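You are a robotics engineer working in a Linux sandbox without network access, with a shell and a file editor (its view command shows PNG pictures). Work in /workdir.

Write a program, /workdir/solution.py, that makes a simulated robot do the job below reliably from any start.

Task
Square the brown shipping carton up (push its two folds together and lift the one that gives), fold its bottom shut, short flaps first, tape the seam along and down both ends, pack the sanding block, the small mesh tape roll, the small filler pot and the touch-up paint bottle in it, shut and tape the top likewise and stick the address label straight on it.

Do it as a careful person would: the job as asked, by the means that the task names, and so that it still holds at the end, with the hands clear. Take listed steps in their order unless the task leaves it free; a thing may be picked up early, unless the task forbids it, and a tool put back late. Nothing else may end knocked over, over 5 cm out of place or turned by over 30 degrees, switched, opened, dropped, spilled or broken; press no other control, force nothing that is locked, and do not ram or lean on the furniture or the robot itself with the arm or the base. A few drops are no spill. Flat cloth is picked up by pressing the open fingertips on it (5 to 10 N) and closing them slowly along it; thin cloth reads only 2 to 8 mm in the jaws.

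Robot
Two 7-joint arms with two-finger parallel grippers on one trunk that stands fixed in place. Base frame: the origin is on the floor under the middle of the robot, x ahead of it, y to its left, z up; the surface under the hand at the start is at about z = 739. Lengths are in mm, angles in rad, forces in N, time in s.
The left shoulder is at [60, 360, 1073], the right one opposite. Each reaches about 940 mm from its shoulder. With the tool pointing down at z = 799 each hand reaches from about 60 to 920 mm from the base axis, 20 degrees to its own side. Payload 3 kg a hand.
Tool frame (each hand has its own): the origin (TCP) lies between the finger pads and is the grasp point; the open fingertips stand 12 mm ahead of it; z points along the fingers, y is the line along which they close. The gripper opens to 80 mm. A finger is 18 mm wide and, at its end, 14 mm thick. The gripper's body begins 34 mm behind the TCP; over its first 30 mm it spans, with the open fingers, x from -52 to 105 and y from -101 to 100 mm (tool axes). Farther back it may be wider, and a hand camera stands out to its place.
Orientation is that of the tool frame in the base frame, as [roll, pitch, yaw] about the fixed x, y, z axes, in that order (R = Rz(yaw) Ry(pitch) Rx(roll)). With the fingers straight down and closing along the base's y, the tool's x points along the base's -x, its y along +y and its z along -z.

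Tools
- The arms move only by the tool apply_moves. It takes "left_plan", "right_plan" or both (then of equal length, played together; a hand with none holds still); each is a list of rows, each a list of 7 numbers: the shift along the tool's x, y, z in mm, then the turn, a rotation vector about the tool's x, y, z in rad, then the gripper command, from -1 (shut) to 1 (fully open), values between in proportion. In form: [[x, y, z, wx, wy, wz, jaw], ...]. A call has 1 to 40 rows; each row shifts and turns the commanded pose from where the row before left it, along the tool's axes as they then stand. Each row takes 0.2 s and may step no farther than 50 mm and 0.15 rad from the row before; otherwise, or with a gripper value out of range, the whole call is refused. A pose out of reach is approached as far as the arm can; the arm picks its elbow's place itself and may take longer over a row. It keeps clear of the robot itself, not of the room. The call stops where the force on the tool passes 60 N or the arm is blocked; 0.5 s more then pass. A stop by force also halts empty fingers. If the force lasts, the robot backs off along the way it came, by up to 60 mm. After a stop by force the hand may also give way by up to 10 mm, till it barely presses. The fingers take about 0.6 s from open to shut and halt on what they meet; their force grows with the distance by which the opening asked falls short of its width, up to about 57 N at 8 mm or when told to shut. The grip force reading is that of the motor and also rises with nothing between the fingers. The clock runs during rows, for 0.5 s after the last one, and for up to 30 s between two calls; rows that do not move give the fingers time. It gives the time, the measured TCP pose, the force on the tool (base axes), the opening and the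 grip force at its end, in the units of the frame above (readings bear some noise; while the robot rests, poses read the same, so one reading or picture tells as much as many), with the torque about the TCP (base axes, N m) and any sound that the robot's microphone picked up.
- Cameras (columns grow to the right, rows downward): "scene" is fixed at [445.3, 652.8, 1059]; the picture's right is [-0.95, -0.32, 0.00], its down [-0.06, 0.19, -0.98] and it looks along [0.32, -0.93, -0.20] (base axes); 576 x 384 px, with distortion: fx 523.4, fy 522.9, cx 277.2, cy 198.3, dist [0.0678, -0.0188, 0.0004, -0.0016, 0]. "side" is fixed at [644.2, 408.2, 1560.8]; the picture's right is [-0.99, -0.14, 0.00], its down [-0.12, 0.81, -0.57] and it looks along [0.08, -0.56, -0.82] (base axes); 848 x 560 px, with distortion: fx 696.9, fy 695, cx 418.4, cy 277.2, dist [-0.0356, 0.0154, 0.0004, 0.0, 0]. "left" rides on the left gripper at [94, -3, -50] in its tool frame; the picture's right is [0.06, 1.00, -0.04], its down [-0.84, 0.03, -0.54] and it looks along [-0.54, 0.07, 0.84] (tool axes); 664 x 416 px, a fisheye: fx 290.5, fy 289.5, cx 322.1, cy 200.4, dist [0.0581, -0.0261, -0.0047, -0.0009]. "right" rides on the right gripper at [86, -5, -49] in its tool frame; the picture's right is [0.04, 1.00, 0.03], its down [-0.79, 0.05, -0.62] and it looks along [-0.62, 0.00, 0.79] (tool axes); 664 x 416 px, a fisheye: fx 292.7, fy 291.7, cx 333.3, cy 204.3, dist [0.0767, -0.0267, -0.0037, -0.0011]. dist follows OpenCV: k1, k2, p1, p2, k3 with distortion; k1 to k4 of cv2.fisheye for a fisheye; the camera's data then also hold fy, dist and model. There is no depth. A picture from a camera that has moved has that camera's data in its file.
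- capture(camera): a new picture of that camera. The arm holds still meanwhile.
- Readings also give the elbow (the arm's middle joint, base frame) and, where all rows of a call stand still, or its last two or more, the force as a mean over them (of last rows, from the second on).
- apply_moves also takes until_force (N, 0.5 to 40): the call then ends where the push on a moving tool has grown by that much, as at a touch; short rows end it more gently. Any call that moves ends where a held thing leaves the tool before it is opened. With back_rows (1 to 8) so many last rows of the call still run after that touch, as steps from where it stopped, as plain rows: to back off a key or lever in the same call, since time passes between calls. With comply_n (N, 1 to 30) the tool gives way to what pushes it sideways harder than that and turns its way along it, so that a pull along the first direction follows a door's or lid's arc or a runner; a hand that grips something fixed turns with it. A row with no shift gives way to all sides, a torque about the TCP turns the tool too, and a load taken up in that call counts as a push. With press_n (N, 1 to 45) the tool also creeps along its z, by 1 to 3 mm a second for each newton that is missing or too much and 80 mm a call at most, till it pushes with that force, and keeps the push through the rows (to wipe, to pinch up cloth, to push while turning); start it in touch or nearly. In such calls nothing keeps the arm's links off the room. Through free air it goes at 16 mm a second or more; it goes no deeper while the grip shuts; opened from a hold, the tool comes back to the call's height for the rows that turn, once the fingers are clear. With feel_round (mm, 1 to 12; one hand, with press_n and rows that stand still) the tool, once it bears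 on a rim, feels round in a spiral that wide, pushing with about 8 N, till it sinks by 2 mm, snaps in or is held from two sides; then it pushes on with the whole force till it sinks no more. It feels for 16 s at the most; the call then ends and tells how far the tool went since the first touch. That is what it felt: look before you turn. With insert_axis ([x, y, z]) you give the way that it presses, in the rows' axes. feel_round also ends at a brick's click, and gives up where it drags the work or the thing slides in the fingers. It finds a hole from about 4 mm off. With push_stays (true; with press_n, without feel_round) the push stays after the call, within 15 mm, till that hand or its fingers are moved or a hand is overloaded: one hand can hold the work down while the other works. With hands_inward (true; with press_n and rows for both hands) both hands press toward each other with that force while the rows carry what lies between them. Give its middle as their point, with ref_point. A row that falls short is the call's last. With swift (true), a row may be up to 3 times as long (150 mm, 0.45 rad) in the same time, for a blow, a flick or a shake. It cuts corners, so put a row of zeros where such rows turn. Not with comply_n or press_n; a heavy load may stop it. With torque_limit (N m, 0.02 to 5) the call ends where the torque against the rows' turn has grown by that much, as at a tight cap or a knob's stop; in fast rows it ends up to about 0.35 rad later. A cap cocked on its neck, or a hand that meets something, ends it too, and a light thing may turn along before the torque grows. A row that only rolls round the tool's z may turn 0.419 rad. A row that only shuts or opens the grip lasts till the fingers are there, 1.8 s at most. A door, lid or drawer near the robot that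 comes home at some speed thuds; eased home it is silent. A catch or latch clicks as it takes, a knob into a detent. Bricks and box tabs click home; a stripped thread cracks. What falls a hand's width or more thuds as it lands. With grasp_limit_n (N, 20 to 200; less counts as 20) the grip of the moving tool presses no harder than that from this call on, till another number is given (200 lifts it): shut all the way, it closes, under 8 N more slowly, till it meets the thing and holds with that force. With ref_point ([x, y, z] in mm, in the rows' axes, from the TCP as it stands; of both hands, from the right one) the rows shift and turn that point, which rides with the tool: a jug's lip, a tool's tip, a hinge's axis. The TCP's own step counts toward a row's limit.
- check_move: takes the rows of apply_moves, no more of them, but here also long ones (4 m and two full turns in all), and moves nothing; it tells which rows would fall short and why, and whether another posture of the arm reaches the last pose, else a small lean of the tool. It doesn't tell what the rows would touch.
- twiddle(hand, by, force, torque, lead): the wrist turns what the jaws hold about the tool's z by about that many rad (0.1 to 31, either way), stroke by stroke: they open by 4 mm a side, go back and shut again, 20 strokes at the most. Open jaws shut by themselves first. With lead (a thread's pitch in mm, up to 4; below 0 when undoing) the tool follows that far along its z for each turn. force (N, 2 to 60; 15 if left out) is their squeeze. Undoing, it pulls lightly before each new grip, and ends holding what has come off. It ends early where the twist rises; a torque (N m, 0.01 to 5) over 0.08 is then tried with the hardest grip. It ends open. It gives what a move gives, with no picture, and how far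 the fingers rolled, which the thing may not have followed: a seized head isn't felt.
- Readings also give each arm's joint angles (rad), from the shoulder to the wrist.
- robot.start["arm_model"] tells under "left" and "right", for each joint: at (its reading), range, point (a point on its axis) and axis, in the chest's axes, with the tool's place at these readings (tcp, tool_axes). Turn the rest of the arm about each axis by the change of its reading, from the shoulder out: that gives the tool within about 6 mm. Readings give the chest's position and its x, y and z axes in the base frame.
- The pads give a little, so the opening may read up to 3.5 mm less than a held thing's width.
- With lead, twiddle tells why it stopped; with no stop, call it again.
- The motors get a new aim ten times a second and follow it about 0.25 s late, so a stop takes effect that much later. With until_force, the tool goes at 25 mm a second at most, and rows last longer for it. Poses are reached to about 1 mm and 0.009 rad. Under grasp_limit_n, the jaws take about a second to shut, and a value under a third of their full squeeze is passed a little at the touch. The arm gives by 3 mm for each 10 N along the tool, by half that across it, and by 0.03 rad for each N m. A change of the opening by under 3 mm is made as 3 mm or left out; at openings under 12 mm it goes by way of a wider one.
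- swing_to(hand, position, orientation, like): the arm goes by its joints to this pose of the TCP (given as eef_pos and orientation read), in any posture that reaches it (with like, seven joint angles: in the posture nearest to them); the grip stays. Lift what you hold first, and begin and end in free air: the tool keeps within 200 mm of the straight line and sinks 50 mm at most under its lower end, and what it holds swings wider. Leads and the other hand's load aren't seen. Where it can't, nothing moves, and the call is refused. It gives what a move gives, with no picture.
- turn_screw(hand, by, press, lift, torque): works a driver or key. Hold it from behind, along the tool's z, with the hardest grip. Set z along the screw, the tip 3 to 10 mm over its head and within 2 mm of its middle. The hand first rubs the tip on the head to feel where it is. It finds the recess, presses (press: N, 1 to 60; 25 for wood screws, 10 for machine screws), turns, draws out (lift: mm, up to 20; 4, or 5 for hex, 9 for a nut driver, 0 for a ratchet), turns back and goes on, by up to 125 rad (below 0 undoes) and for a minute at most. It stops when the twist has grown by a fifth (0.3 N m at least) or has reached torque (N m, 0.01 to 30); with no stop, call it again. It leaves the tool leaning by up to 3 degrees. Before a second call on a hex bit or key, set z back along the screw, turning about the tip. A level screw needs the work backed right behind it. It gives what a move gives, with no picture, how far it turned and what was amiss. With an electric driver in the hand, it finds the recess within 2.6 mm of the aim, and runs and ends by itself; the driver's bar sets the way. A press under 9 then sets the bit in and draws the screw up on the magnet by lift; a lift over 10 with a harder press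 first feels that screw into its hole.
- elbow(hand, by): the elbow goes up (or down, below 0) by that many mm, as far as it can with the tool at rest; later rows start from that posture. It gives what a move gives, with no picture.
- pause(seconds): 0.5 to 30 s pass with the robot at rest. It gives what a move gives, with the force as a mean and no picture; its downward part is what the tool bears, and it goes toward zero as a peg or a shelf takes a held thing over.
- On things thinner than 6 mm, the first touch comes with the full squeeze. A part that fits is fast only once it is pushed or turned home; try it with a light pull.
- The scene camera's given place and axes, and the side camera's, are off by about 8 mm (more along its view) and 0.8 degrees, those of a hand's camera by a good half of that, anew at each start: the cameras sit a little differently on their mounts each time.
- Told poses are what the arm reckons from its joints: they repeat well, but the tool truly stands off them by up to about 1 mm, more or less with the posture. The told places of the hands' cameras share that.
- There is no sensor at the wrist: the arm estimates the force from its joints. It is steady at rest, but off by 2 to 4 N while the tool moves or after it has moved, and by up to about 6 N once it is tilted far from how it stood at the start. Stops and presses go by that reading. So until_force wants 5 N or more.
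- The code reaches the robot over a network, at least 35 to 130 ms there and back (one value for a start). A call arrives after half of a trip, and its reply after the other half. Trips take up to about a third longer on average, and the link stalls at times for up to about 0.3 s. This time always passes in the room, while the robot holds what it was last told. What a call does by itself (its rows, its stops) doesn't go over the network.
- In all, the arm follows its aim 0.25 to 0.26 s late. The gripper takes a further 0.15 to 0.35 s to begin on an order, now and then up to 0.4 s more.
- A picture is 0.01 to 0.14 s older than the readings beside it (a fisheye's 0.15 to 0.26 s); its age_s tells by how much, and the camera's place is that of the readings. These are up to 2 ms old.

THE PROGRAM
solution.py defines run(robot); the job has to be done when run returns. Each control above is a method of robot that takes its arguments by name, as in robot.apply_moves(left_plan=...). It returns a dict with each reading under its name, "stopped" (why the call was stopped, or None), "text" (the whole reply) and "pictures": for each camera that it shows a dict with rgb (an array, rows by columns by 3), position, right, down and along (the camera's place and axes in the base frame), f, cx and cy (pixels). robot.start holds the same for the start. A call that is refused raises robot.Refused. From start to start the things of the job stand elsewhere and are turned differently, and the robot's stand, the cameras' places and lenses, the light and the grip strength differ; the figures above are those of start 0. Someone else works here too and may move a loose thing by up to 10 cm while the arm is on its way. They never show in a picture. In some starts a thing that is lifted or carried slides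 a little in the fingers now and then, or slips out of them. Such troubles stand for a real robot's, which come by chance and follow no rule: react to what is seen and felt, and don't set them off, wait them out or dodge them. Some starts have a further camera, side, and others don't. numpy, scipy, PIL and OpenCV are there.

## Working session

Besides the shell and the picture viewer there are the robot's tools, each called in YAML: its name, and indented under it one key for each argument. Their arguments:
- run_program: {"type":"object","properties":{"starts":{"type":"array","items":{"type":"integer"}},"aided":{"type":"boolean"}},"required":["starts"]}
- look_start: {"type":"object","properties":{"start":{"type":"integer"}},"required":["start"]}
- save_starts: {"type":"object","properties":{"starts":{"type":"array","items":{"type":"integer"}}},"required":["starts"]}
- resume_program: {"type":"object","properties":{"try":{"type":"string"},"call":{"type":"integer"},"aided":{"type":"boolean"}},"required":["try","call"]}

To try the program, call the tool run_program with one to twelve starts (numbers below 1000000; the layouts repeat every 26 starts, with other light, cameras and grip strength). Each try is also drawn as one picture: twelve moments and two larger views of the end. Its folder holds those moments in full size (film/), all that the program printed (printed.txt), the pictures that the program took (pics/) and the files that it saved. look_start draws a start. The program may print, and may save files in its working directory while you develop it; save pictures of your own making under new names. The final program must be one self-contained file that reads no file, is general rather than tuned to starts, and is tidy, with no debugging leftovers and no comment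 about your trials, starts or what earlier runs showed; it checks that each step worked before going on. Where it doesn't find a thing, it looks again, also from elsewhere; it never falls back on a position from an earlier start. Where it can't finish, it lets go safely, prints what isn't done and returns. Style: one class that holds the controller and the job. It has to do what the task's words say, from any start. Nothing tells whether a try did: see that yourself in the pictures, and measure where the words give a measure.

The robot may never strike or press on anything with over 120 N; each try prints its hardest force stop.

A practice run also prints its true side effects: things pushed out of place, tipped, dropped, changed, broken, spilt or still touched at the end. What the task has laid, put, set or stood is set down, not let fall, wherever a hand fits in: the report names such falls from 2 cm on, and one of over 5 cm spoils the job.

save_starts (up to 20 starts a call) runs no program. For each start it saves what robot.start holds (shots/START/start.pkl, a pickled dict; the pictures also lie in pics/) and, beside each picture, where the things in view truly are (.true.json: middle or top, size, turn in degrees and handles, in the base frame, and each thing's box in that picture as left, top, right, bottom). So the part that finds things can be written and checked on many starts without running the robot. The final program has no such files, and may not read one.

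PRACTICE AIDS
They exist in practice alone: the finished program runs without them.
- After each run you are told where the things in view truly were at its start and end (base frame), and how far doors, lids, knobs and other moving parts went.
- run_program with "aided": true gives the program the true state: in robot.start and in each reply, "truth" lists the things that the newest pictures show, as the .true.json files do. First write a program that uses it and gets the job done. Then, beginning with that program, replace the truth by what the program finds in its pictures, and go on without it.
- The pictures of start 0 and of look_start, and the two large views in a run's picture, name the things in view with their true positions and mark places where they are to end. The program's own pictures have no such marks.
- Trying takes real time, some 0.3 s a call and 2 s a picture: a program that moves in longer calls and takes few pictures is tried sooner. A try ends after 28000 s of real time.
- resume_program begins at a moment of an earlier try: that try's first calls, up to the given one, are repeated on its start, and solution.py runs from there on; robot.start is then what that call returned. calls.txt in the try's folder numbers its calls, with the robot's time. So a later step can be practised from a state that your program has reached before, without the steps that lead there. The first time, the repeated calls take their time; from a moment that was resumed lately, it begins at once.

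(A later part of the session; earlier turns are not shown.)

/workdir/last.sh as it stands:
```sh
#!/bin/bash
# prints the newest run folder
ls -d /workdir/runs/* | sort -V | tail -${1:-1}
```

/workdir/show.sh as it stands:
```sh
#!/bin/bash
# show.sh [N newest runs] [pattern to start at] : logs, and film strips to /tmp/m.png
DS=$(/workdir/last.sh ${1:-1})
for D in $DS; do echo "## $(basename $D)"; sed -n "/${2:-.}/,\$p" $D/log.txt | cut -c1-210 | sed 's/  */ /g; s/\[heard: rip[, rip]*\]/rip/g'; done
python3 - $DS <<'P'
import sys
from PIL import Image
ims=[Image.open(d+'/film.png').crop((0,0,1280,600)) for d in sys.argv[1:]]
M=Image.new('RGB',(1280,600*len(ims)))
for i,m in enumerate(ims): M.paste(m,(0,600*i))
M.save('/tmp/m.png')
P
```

run_program:
  starts: [11,2]
  aided: true

```text
start 11: the program ran to its end; ended at 183 s after 79 calls; force stops 0; side effects: none; picture: runs/033_start11/film.png
truly, at the start (base frame, mm): brown shipping carton middle [745.0, -183.0, 748.0], turned -131.0 degrees; sanding block middle [701.0, 80.0, 764.0], turned 71.0 degrees; brown shipping carton inside top [711.0, -154.0, 835.0], turned -131.0 degrees; small mesh tape roll middle [849.0, 84.0, 775.0], turned 29.0 degrees; small filler pot middle [739.0, 137.0, 778.0], turned -75.0 degrees; touch-up paint bottle middle [822.0, 8.0, 785.0], turned 43.0 degrees; address label middle [867.0, -390.0, 821.0], turned -104.0 degrees; brown shipping carton back bottom flap middle [563.0, -250.0, 758.0], turned to 0.0 degrees (shut 90.0, open 0.0); brown shipping carton right bottom flap middle [542.0, -279.0, 751.0], turned to -0.0 degrees (shut 90.0, open 0.0); brown shipping carton back wall middle [633.0, -311.0, 758.0], turned to 178.0 degrees (shut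 90.0, open 0.0); touch-up goods board middle [777.0, 78.0, 752.0], turned -122.0 degrees; brown shipping carton front bottom flap middle [674.0, -121.0, 748.0], turned to 0.0 degrees (shut 90.0, open 0.0); brown shipping carton back top flap middle [704.0, -373.0, 758.0], turned to 0.0 degrees (shut 90.0, open 0.0); brown shipping carton left bottom flap middle [700.0, -97.0, 755.0], turned to 0.0 degrees (shut 90.0, open 0.0); brown shipping carton left wall middle [768.0, -157.0, 755.0], turned to 2.0 degrees (shut 90.0, open 0.0)
truly, at the end (base frame, mm): brown shipping carton middle [668.0, -56.0, 883.0], turned 170.0 degrees; sanding block middle [702.0, 81.0, 764.0], turned 72.0 degrees; brown shipping carton inside top [653.0, -141.0, 927.0], turned 170.0 degrees; small mesh tape roll middle [851.0, 88.0, 775.0], turned 30.0 degrees; small filler pot middle [739.0, 139.0, 778.0], turned -74.0 degrees; touch-up paint bottle middle [825.0, 11.0, 785.0], turned 44.0 degrees; address label middle [867.0, -390.0, 821.0], turned -104.0 degrees; brown shipping carton front bottom flap middle [661.0, -98.0, 933.0], turned to 90.0 degrees (shut 90.0, open 0.0); brown shipping carton back bottom flap middle [639.0, -183.0, 933.0], turned to 90.0 degrees (shut 90.0, open 0.0); brown shipping carton back wall middle [632.0, -226.0, 883.0], turned to 92.3 degrees (shut 90.0, open 0.0); brown shipping carton right bottom flap middle [572.0, -129.0, 930.0], turned to 89.8 degrees (shut 90.0, open 0.0); brown shipping carton left bottom flap middle [728.0, -153.0, 930.0], turned to 89.8 degrees (shut 90.0, open 0.0); brown shipping carton right wall middle [530.0, -120.0, 883.0], turned to 87.7 degrees (shut 90.0, open 0.0); brown shipping carton left wall middle [770.0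, -162.0, 883.0], turned to 87.7 degrees (shut 90.0, open 0.0); brown shipping carton front top flap middle [668.0, -56.0, 789.0], turned to 0.1 degrees (shut 90.0, open 0.0); brown shipping carton back top flap middle [632.0, -226.0, 789.0], turned to -0.2 degrees (shut 90.0, open 0.0)
truly, parts that move: brown shipping carton back bottom flap turns from 90 (shut) to 0 (open) degrees: 0 at the start, -1.4 to 90.1 on the way, 90 at the end; brown shipping carton right bottom flap turns from 90 (shut) to 0 (open) degrees: -0 at the start, -0 to 92.2 on the way, 89.8 at the end; brown shipping carton back wall turns from 90 (shut) to 0 (open) degrees: 178 at the start, 90.1 to 178 on the way, 92.3 at the end; brown shipping carton front bottom flap turns from 90 (shut) to 0 (open) degrees: 0 at the start, -8.1 to 90.1 on the way, 90 at the end; brown shipping carton back top flap turns from 90 (shut) to 0 (open) degrees: 0 at the start, -0.2 to 2.3 on the way, -0.2 at the end; brown shipping carton left bottom flap turns from 90 (shut) to 0 (open) degrees: 0 at the start, 0 to 94.4 on the way, 89.8 at the end; brown shipping carton left wall turns from 90 (shut) to 0 (open) degrees: 2 at the start, 2 to 89.9 on the way, 87.7 at the end; brown shipping carton front top flap turns from 90 (shut) to 0 (open) degrees: 0 at the start, -1.2 to 2.1 on the way, 0.1 at the end

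start 2: the program ran to its end; ended at 20 s after 8 calls; force stops 0; side effects: owner carton is still touched; owner carton back is still touched; owner carton left is still touched; owner gun is still touched; picture: runs/033_start2/film.png
truly, at the start (base frame, mm): brown shipping carton middle [666.0, -182.0, 732.0], turned -79.0 degrees; sanding block middle [699.0, 124.0, 749.0], turned -88.0 degrees; brown shipping carton inside top [622.0, -190.0, 819.0], turned -79.0 degrees; small mesh tape roll middle [834.0, 180.0, 761.0], turned -145.0 degrees; small filler pot middle [705.0, 226.0, 762.0], turned -14.0 degrees; touch-up paint bottle middle [836.0, 87.0, 768.0], turned 152.0 degrees; address label middle [892.0, -353.0, 806.0], turned -107.0 degrees; brown shipping carton front bottom flap middle [574.0, -199.0, 732.0], turned to 0.0 degrees (shut 90.0, open 0.0); brown shipping carton left bottom flap middle [571.0, -164.0, 739.0], turned to 0.0 degrees (shut 90.0, open 0.0); brown shipping carton back bottom flap middle [605.0, -366.0, 742.0], turned to 0.0 degrees (shut 90.0, open 0.0); brown shipping carton right bottom flap middle [616.0, -400.0, 735.0], turned to -0.0 degrees (shut 90.0, open 0.0); brown shipping carton left wall middle [659.0, -147.0, 739.0], turned to 2.0 degrees (shut 90.0, open 0.0); brown shipping carton back wall middle [698.0, -349.0, 742.0], turned to 178.0 degrees (shut 90.0, open 0.0); brown shipping carton right wall middle [704.0, -383.0, 735.0], turned to 2.0 degrees (shut 90.0, open 0.0); brown shipping carton left top flap middle [747.0, -130.0, 739.0], turned to 0.0 degrees (shut 90.0, open 0.0); brown shipping carton front top flap middle [758.0, -164.0, 732.0], turned to 0.0 degrees (shut 90.0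, open 0.0)
truly, at the end (base frame, mm): brown shipping carton middle [674.0, -163.0, 852.0], turned -79.0 degrees; sanding block middle [699.0, 124.0, 749.0], turned -88.0 degrees; brown shipping carton inside top [640.0, -253.0, 869.0], turned -79.0 degrees; small mesh tape roll middle [834.0, 180.0, 761.0], turned -145.0 degrees; small filler pot middle [705.0, 226.0, 762.0], turned -14.0 degrees; touch-up paint bottle middle [836.0, 87.0, 768.0], turned 152.0 degrees; address label middle [892.0, -353.0, 806.0], turned -107.0 degrees; brown shipping carton left wall middle [680.0, -225.0, 972.0], turned to 78.4 degrees (shut 90.0, open 0.0); brown shipping carton left bottom flap middle [591.0, -236.0, 970.0], turned to 0.1 degrees (shut 90.0, open 0.0); brown shipping carton right wall middle [689.0, -273.0, 733.0], turned to 78.4 degrees (shut 90.0, open 0.0); brown shipping carton back wall middle [695.0, -335.0, 853.0], turned to 101.6 degrees (shut 90.0, open 0.0); brown shipping carton left top flap middle [769.0, -215.0, 973.0], turned to 0.1 degrees (shut 90.0, open 0.0); brown shipping carton right bottom flap middle [600.0, -283.0, 732.0], turned to 0.9 degrees (shut 90.0, open 0.0); brown shipping carton right top flap middle [778.0, -262.0, 735.0], turned to 0.4 degrees (shut 90.0, open 0.0); brown shipping carton back bottom flap middle [601.0, -345.0, 851.0], turned to 1.5 degrees (shut 90.0, open 0.0); brown shipping carton back top flap middle [788.0, -324.0, 854.0], turned to -0.0 degrees (shut 90.0, open 0.0)
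truly, parts that move: brown shipping carton front bottom flap turns from 90 (shut) to 0 (open) degrees: 0 at the start, 0 to 0 on the way, -0 at the end; brown shipping carton left bottom flap turns from 90 (shut) to 0 (open) degrees: 0 at the start, 0 to 0.1 on the way, 0.1 at the end; brown shipping carton back bottom flap turns from 90 (shut) to 0 (open) degrees: 0 at the start, 0 to 1.5 on the way, 1.5 at the end; brown shipping carton right bottom flap turns from 90 (shut) to 0 (open) degrees: -0 at the start, -0 to 0.9 on the way, 0.9 at the end; brown shipping carton left wall turns from 90 (shut) to 0 (open) degrees: 2 at the start, 2 to 78.4 on the way, 78.4 at the end; brown shipping carton back wall turns from 90 (shut) to 0 (open) degrees: 178 at the start, 101.6 to 178 on the way, 101.6 at the end; brown shipping carton right wall turns from 90 (shut) to 0 (open) degrees: 2 at the start, 2 to 78.4 on the way, 78.4 at the end; brown shipping carton left top flap turns from 90 (shut) to 0 (open) degrees: 0 at the start, 0 to 0.1 on the way, 0.1 at the end
```

```bash
cd /workdir; ./show.sh 2
```

```text
## 033_start2
== survey t=0
1 survey:480 L -1,0,3 R 0,0,2 | c=0,0,6 y0 tilt0 th2 b:/0//0 t:///0 
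== make_room t=3
== square t=3
2 square:192 L 1,0,2 R -2,1,4 | c=0,0,6 y0 tilt0 th2 b:0/0/0/ t:0//0/ 
3 square:194 L -8,0,2 R 4,1,2 | c=0,-1,6 y0 tilt0 th2 b:0/0/0/ t:0//0/ 
4 square:194 L -8,-1,-1 R 6,1,2 | c=0,-1,10 y0 tilt1 th2 b:0/0/0/ t:0//0/ 
5 square:194 L -10,0,1 R 7,1,1 | c=0,-1,33 y0 tilt8 th2 b:0/0/0/ t:0//0/ 
6 square:194 L -14,1,3 R 12,1,1 | c=0,-1,32 y-1 tilt8 th2 b:0/0/0/ t:0//0/ 
7 square:194 L -16,0,4 R 13,2,2 | c=0,-1,34 y-1 tilt13 th15 b:0/0/0/ t:0//0/ 
8 square:195 L -37,7,2 R 1,1,2 | c=-16,5,121 y0 tilt78 th78 b:0/1/0/2 t:0///0 MISS left -18,12,-2 0.05 q [ 0.6 0.7 0.2 1.4 -0.4 0.6 1.2]
 left joints allow a turn about the tool's z of: [5.061, -1.396] right joints allow a turn about the tool's z of: [4.363, -2.094] the right forearm leant on something, up to 36 N hardest press of base, tru
TROUBLE strict
## 033_start11
== survey t=0
1 survey:480 L 0,1,1 R -1,-1,0 | c=0,0,6 y0 tilt0 th2 b:0/0/0/0 t:///0 
== make_room t=1
2 make_room:174 L 0,1,1 R 0,0,-2 | c=0,0,6 y0 tilt0 th2 b:0/0/0/0 t:0//0/0 
3 make_room:175 L 0,0,-1 R 1,0,-2 | c=34,-15,6 y0 tilt0 th2 b:0/0/0/0 t:0//0/0 
4 make_room:176 L 0,1,0 R 1,-1,-2 | c=34,-15,6 y0 tilt0 th2 b:0/0/0/0 t:0//0/0 
== square t=7
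5 square:192 L 0,-2,0 R -1,1,1 | c=0,0,6 y0 tilt0 th2 b:0/0/0/0 t:0//0/0 
6 square:194 L -7,0,0 R 8,1,1 | c=-2,1,6 y0 tilt0 th2 b:0/0/0/0 t:0//0/0 
7 square:194 L -9,-1,-1 R 10,1,-1 | c=-2,1,11 y0 tilt2 th2 b:0/0/0/0 t:0//0/0 
8 square:194 L -9,0,0 R 12,0,0 | c=-3,1,34 y0 tilt8 th2 b:0/0/0/0 t:0//0/0 
9 square:194 L -14,1,1 R 19,1,2 | c=-3,1,34 y0 tilt8 th2 b:0/0/0/0 t:0//0/0 
10 square:194 L -13,1,1 R 21,0,5 | c=-2,1,35 y0 tilt14 th16 b:0/0/0/0 t:0//0/0 
11 square:195 L -2,0,5 R 7,0,1 | c=-19,2,124 y1 tilt88 th88 b:0/0/0/0 t:0//0/0 
== brace t=23
12 brace:206 L 0,2,5 R 2,0,-2 | c=5,2,124 y5 tilt89 th89 b:0/0/0/0 t:0//0/0 
13 brace:207 L -1,3,5 R 1,-1,14 | c=5,2,124 y1 tilt88 th88 b:0/0/0/0 t:0//0/0 
14 brace:209 L -1,0,-1 R 0,-1,15 | c=4,3,124 y1 tilt88 th88 b:0/0/0/0 t:0//0/0 
15 brace:210 L -2,-4,2 R 2,0,15 | c=5,4,124 y0 tilt88 th88 b:94/0/0/0 t:0//0/0 
16 brace:211 L 0,0,0 R 0,1,14 | c=4,3,124 y1 tilt88 th88 b:46/0/0/0 t:0//0/0 
17 brace:212 L 0,1,0 R 1,-1,-2 | c=-6,3,122 y0 tilt84 th84 b:46/0/-4/0 t:0//0/0 
== steer t=41
18 steer:234 L 1,1,0 R 0,0,-1 | c=-6,3,122 y0 tilt84 th84 b:46/0/-4/0 t:0//0/0 
19 steer:235 L 1,1,0 R 0,1,0 | c=4,6,130 y31 tilt89 th85 b:46/1/-2/-1 t:0//0/0 
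20 steer:237 L 1,0,1 R 1,-1,-1 | c=3,5,130 y26 tilt89 th85 b:46/1/-2/0 t:0//0/0 
21 steer:238 L 0,0,0 R 1,0,-2 | c=-1,5,122 y2 tilt83 th83 b:46/1/-4/0 t:0//0/0 
22 steer:239 L 0,1,0 R 0,-1,0 | c=-1,5,122 y2 tilt83 th83 b:46/1/-4/0 t:0//0/0 
== stand t=51
23 stand:242 L 1,-1,2 R 2,0,1 | c=-1,5,122 y2 tilt83 th83 b:46//-4/0 t:0//0/0 
24 stand:243 L -7,0,5 R 8,2,2 | c=-1,7,124 y1 th90 b:46/1/-1/0 t:0//0/0 
25 stand:244 L -5,0,0 R 6,0,0 | c=-1,32,136 y0 th80 b:46/1/-8/1 t:0//0/0 
26 stand:245 L -4,0,1 R 6,-1,0 | c=-1,32,136 y0 th80 b:46//-8/1 t:0//0/0 
27 stand:246 L 1,0,1 R -2,1,1 | c=-1,32,136 y0 th80 b:46//-7/1 t:0//0/0 
28 stand:247 L 1,1,2 R 0,-1,1 | c=-1,32,136 y0 th80 b:46/1/-7/1 t://0/0 
== short_bottom t=66
29 ready:253 L 0,1,0 R -1,-3,-1 | c=-1,32,136 y0 th80 b:46/1/-7/1 t://0/0 
30 swing L 1,0,0 R -1,1,-1 | c=19,40,136 y4 th81 b:46/1/-7/0 t://0/0 
31 fold_short:275 L 0,0,1 R 1,0,0 | c=0,0,136 y0 th81 b:46/1/-7/0 t:0//0/0 
32 fold_short:276 L 0,1,0 R -1,0,8 | c=-14,2,136 y-7 th88 b:92/1/-2/0 t:0//0/1 
33 fold_short:278 L -4,-5,8 R 1,4,7 | c=-1,3,136 y-2 th88 b:93/89/-2/-1 t:0//0/2 
34 fold_short:279 L -2,0,5 R -1,0,-1 | c=-1,4,136 y-2 th88 b:52/90/-2/-1 t:0//0/2 
35 fold_short:280 L 0,0,5 R 1,0,-1 | c=-1,4,136 y-2 th88 b:52/92/-2/-1 t:0//0/2 
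36 fold_short:285 L -1,1,4 R 2,-3,3 | c=0,4,136 y-3 th88 b:92/92/-2/-1 t:0//0/1 
37 fold_short:286 L 0,0,-1 R 2,-3,4 | c=-1,4,136 y-3 th88 b:92/92/-2/-1 t:0//0/1 
== long_bottom t=90
38 fold_long:296 L -1,1,0 R 2,-1,3 | c=0,0,136 y0 th88 b:92/92/-2/-1 t:0//0/1 
39 fold_long:297 L 0,2,7 R 2,-1,3 | c=2,-1,136 y1 th88 b:92/92/90/-1 t:0//1/2 
40 fold_long:298 L -1,-1,8 R 0,-1,0 | c=2,-1,136 y1 th88 b:90/90/90/-1 t:0//0/2 
41 fold_long:299 L -3,0,7 R 4,0,7 | c=0,-1,136 y1 th88 b:90/90/90/90 t:0//2/1 
42 fold_long:300 L 1,2,0 R 0,1,-2 | c=0,-2,136 y0 th88 b:89/89/51/44 t:0//2/1 
== fetch_gun t=102
43 fetch_gun:317 L 0,0,0 R 2,0,-1 | c=0,-2,136 y0 th88 b:89/89/51/44 t://2/1 
44 fetch_gun:318 L 2,0,1 R 2,1,-1 | c=0,-2,136 y0 th88 b:89/89/51/44 t://2/1 
45 fetch_gun:319 L 2,0,1 R 2,0,-1 | c=0,-2,136 y0 th88 b:89/89/51/44 t://2/1 gun -42,17,0 roller 510,189,28 
46 fetch_gun:320 L 2,-1,1 R 1,-1,-4 | c=0,-2,136 y0 th88 b:89/89/51/44 t://2/1 gun -42,18,-1 roller 510,189,57 
47 fetch_gun:321 L 1,1,1 R -1,-1,-7 | c=0,-2,136 y0 th88 b:89/89/51/44 t:0//2/ gun -42,17,-1 roller 509,189,278 
== shut_bottom t=113
48 shut:327 L 1,0,0 R -1,0,-4 | c=0,0,136 y0 th88 b:89/89/51/44 t://2/1 gun -42,17,-1 roller 511,191,278 
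49 shut:328 L 0,0,-1 R -1,0,-5 | c=0,0,136 y0 th88 b:89/89/51/49 t://2/1 gun -42,18,0 roller 510,192,278 
50 shut:329 L 1,1,8 R -1,0,-5 | c=-5,0,136 y0 th88 b:89/89/68/64 t://2/1 gun -42,18,0 roller 510,192,278 
51 shut:330 L -2,0,10 R -1,0,-5 | c=-3,0,136 y0 th88 b:90/90/88/88 t://1/2 gun -42,18,-1 roller 510,192,279 
== tape_bottom t=121
52 tape:336 L 0,1,10 R 0,3,-2 | c=0,0,136 y0 th88 b:90/90/90/90 t://0/2 gun -41,17,1 roller -1,152,123 
53 tape:339 L -1,-1,9 R -1,4,4 | c=0,-1,136 y0 th88 b:90/90/90/90 t://0/2 gun -42,17,1 roller -1,81,200 rip
54 tape:340 L 1,0,1 R 0,3,4 | c=0,-1,136 y0 th88 b:90/90/90/90 t:0//0/ gun -42,17,1 roller -1,80,200 
55 tape:341 L 1,-1,0 R 1,2,4 | c=0,-1,136 y0 th88 b:90/90/90/90 t:0//0/ gun -42,17,0 roller 0,-67,200 rip
56 tape:342 L 2,1,0 R 1,2,4 | c=0,-1,136 y0 th88 b:90/90/90/90 t:0//0/ gun -42,17,1 roller 0,-67,200 
57 tape:343 L 0,-2,12 R 1,3,4 | c=0,-1,136 y0 th88 b:90/90/90/90 t:0//0/ gun -42,17,1 roller 0,-67,200 
58 tape:345 L 0,2,12 R 0,-1,-1 | c=-2,2,136 y1 th88 b:90/90/90/90 t:0//0/ gun -42,18,0 roller 0,-134,105 rip
59 tape:347 L 0,2,12 R -1,-1,-3 | c=-2,2,136 y1 th88 b:90/90/90/90 t:0//0/ gun -42,17,0 roller 0,-134,106 
60 tape:347 L 1,5,11 R 1,-4,-1 | c=-2,4,136 y2 th88 b:90/90/90/90 t:0//0/ gun -42,18,0 roller -1,-134,107 
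61 tape:347 L 0,7,10 R 1,-10,2 | c=-5,7,136 y4 th88 b:90/90/90/90 t:0//0/ gun -42,17,0 roller -2,-136,108 
62 tape:347 L -1,10,10 R 3,-14,3 | c=-7,9,136 y5 th88 b:90/90/90/90 t:0//0/ gun -42,17,0 roller -2,-139,108 
63 tape:347 L -1,11,11 R 2,-11,3 | c=-12,15,136 y9 th88 b:90/90/90/90 t:0//-1/ gun -41,18,0 roller -1,-138,108 
64 tape:347 L -1,12,11 R 3,-14,6 | c=-15,20,136 y11 th88 b:90/90/90/90 t:0//1/ gun -42,18,0 roller 0,-139,109 
65 tape:347 L -1,10,10 R 3,-13,7 | c=-17,25,136 y13 th88 b:90/90/90/90 t://2/1 gun -43,17,-1 roller 0,-138,110 
66 tape:350 L 1,4,10 R -1,1,-3 | c=-14,23,136 y13 th88 b:90/90/90/90 t://1/1 gun -42,17,0 roller 1,-175,107 [heard: snap]
67 tape:351 L 0,1,1 R -3,2,-2 | c=-14,22,136 y13 th88 b:90/90/90/90 t://1/ gun -42,18,0 roller 249,-1,285 
== return_gun t=153
68 return_gun:354 L 1,1,0 R 1,-1,-6 | c=-14,22,136 y13 th88 b:90/90/90/90 t://1/ gun -42,18,0 roller 514,191,54 
69 return_gun:355 L 1,1,0 R 0,0,-5 | c=-14,22,136 y13 th88 b:90/90/90/90 t://1/ gun -43,18,0 roller 513,191,28 
70 return_gun:356 L 1,1,-1 R 0,0,-2 | c=-14,22,136 y13 th88 b:90/90/90/90 t://1/ 
71 return_gun:357 L 1,1,1 R 1,-1,-1 | c=-14,22,136 y13 th88 b:90/90/90/90 t://1/ 
== turn_over t=163
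72 ready:253 L 0,1,0 R 0,-1,-1 | c=-14,22,136 y13 th88 b:90/90/90/90 t://1/1 
73 turn_over:366 L 1,0,1 R 0,-1,1 | c=0,0,136 y0 th88 b:90/90/90/90 t://1/1 
74 turn_over:367 L -7,0,1 R 7,-1,2 | c=-1,1,136 y0 th88 b:90/90/90/90 t:0//1/1 
75 turn_over:368 L -7,-1,0 R 8,0,0 | c=-1,1,136 y0 th88 b:90/90/90/90 t:0//1/1 
76 turn_over:370 L -6,1,1 R 9,0,0 | c=-1,7,136 y0 th88 b:90/90/90/90 t:0//0/0 
77 turn_over:371 L -7,-1,2 R 9,1,1 | c=-1,7,136 y0 th88 b:90/90/90/90 t:0//0/0 
78 turn_over:372 L 1,1,0 R 0,0,0 | c=-1,7,136 y0 th88 b:90/90/90/90 t:0//0/0 
79 turn_over:373 L 1,2,1 R 0,1,0 | c=-1,7,136 y0 th88 b:90/90/90/90 t://0/0 
```

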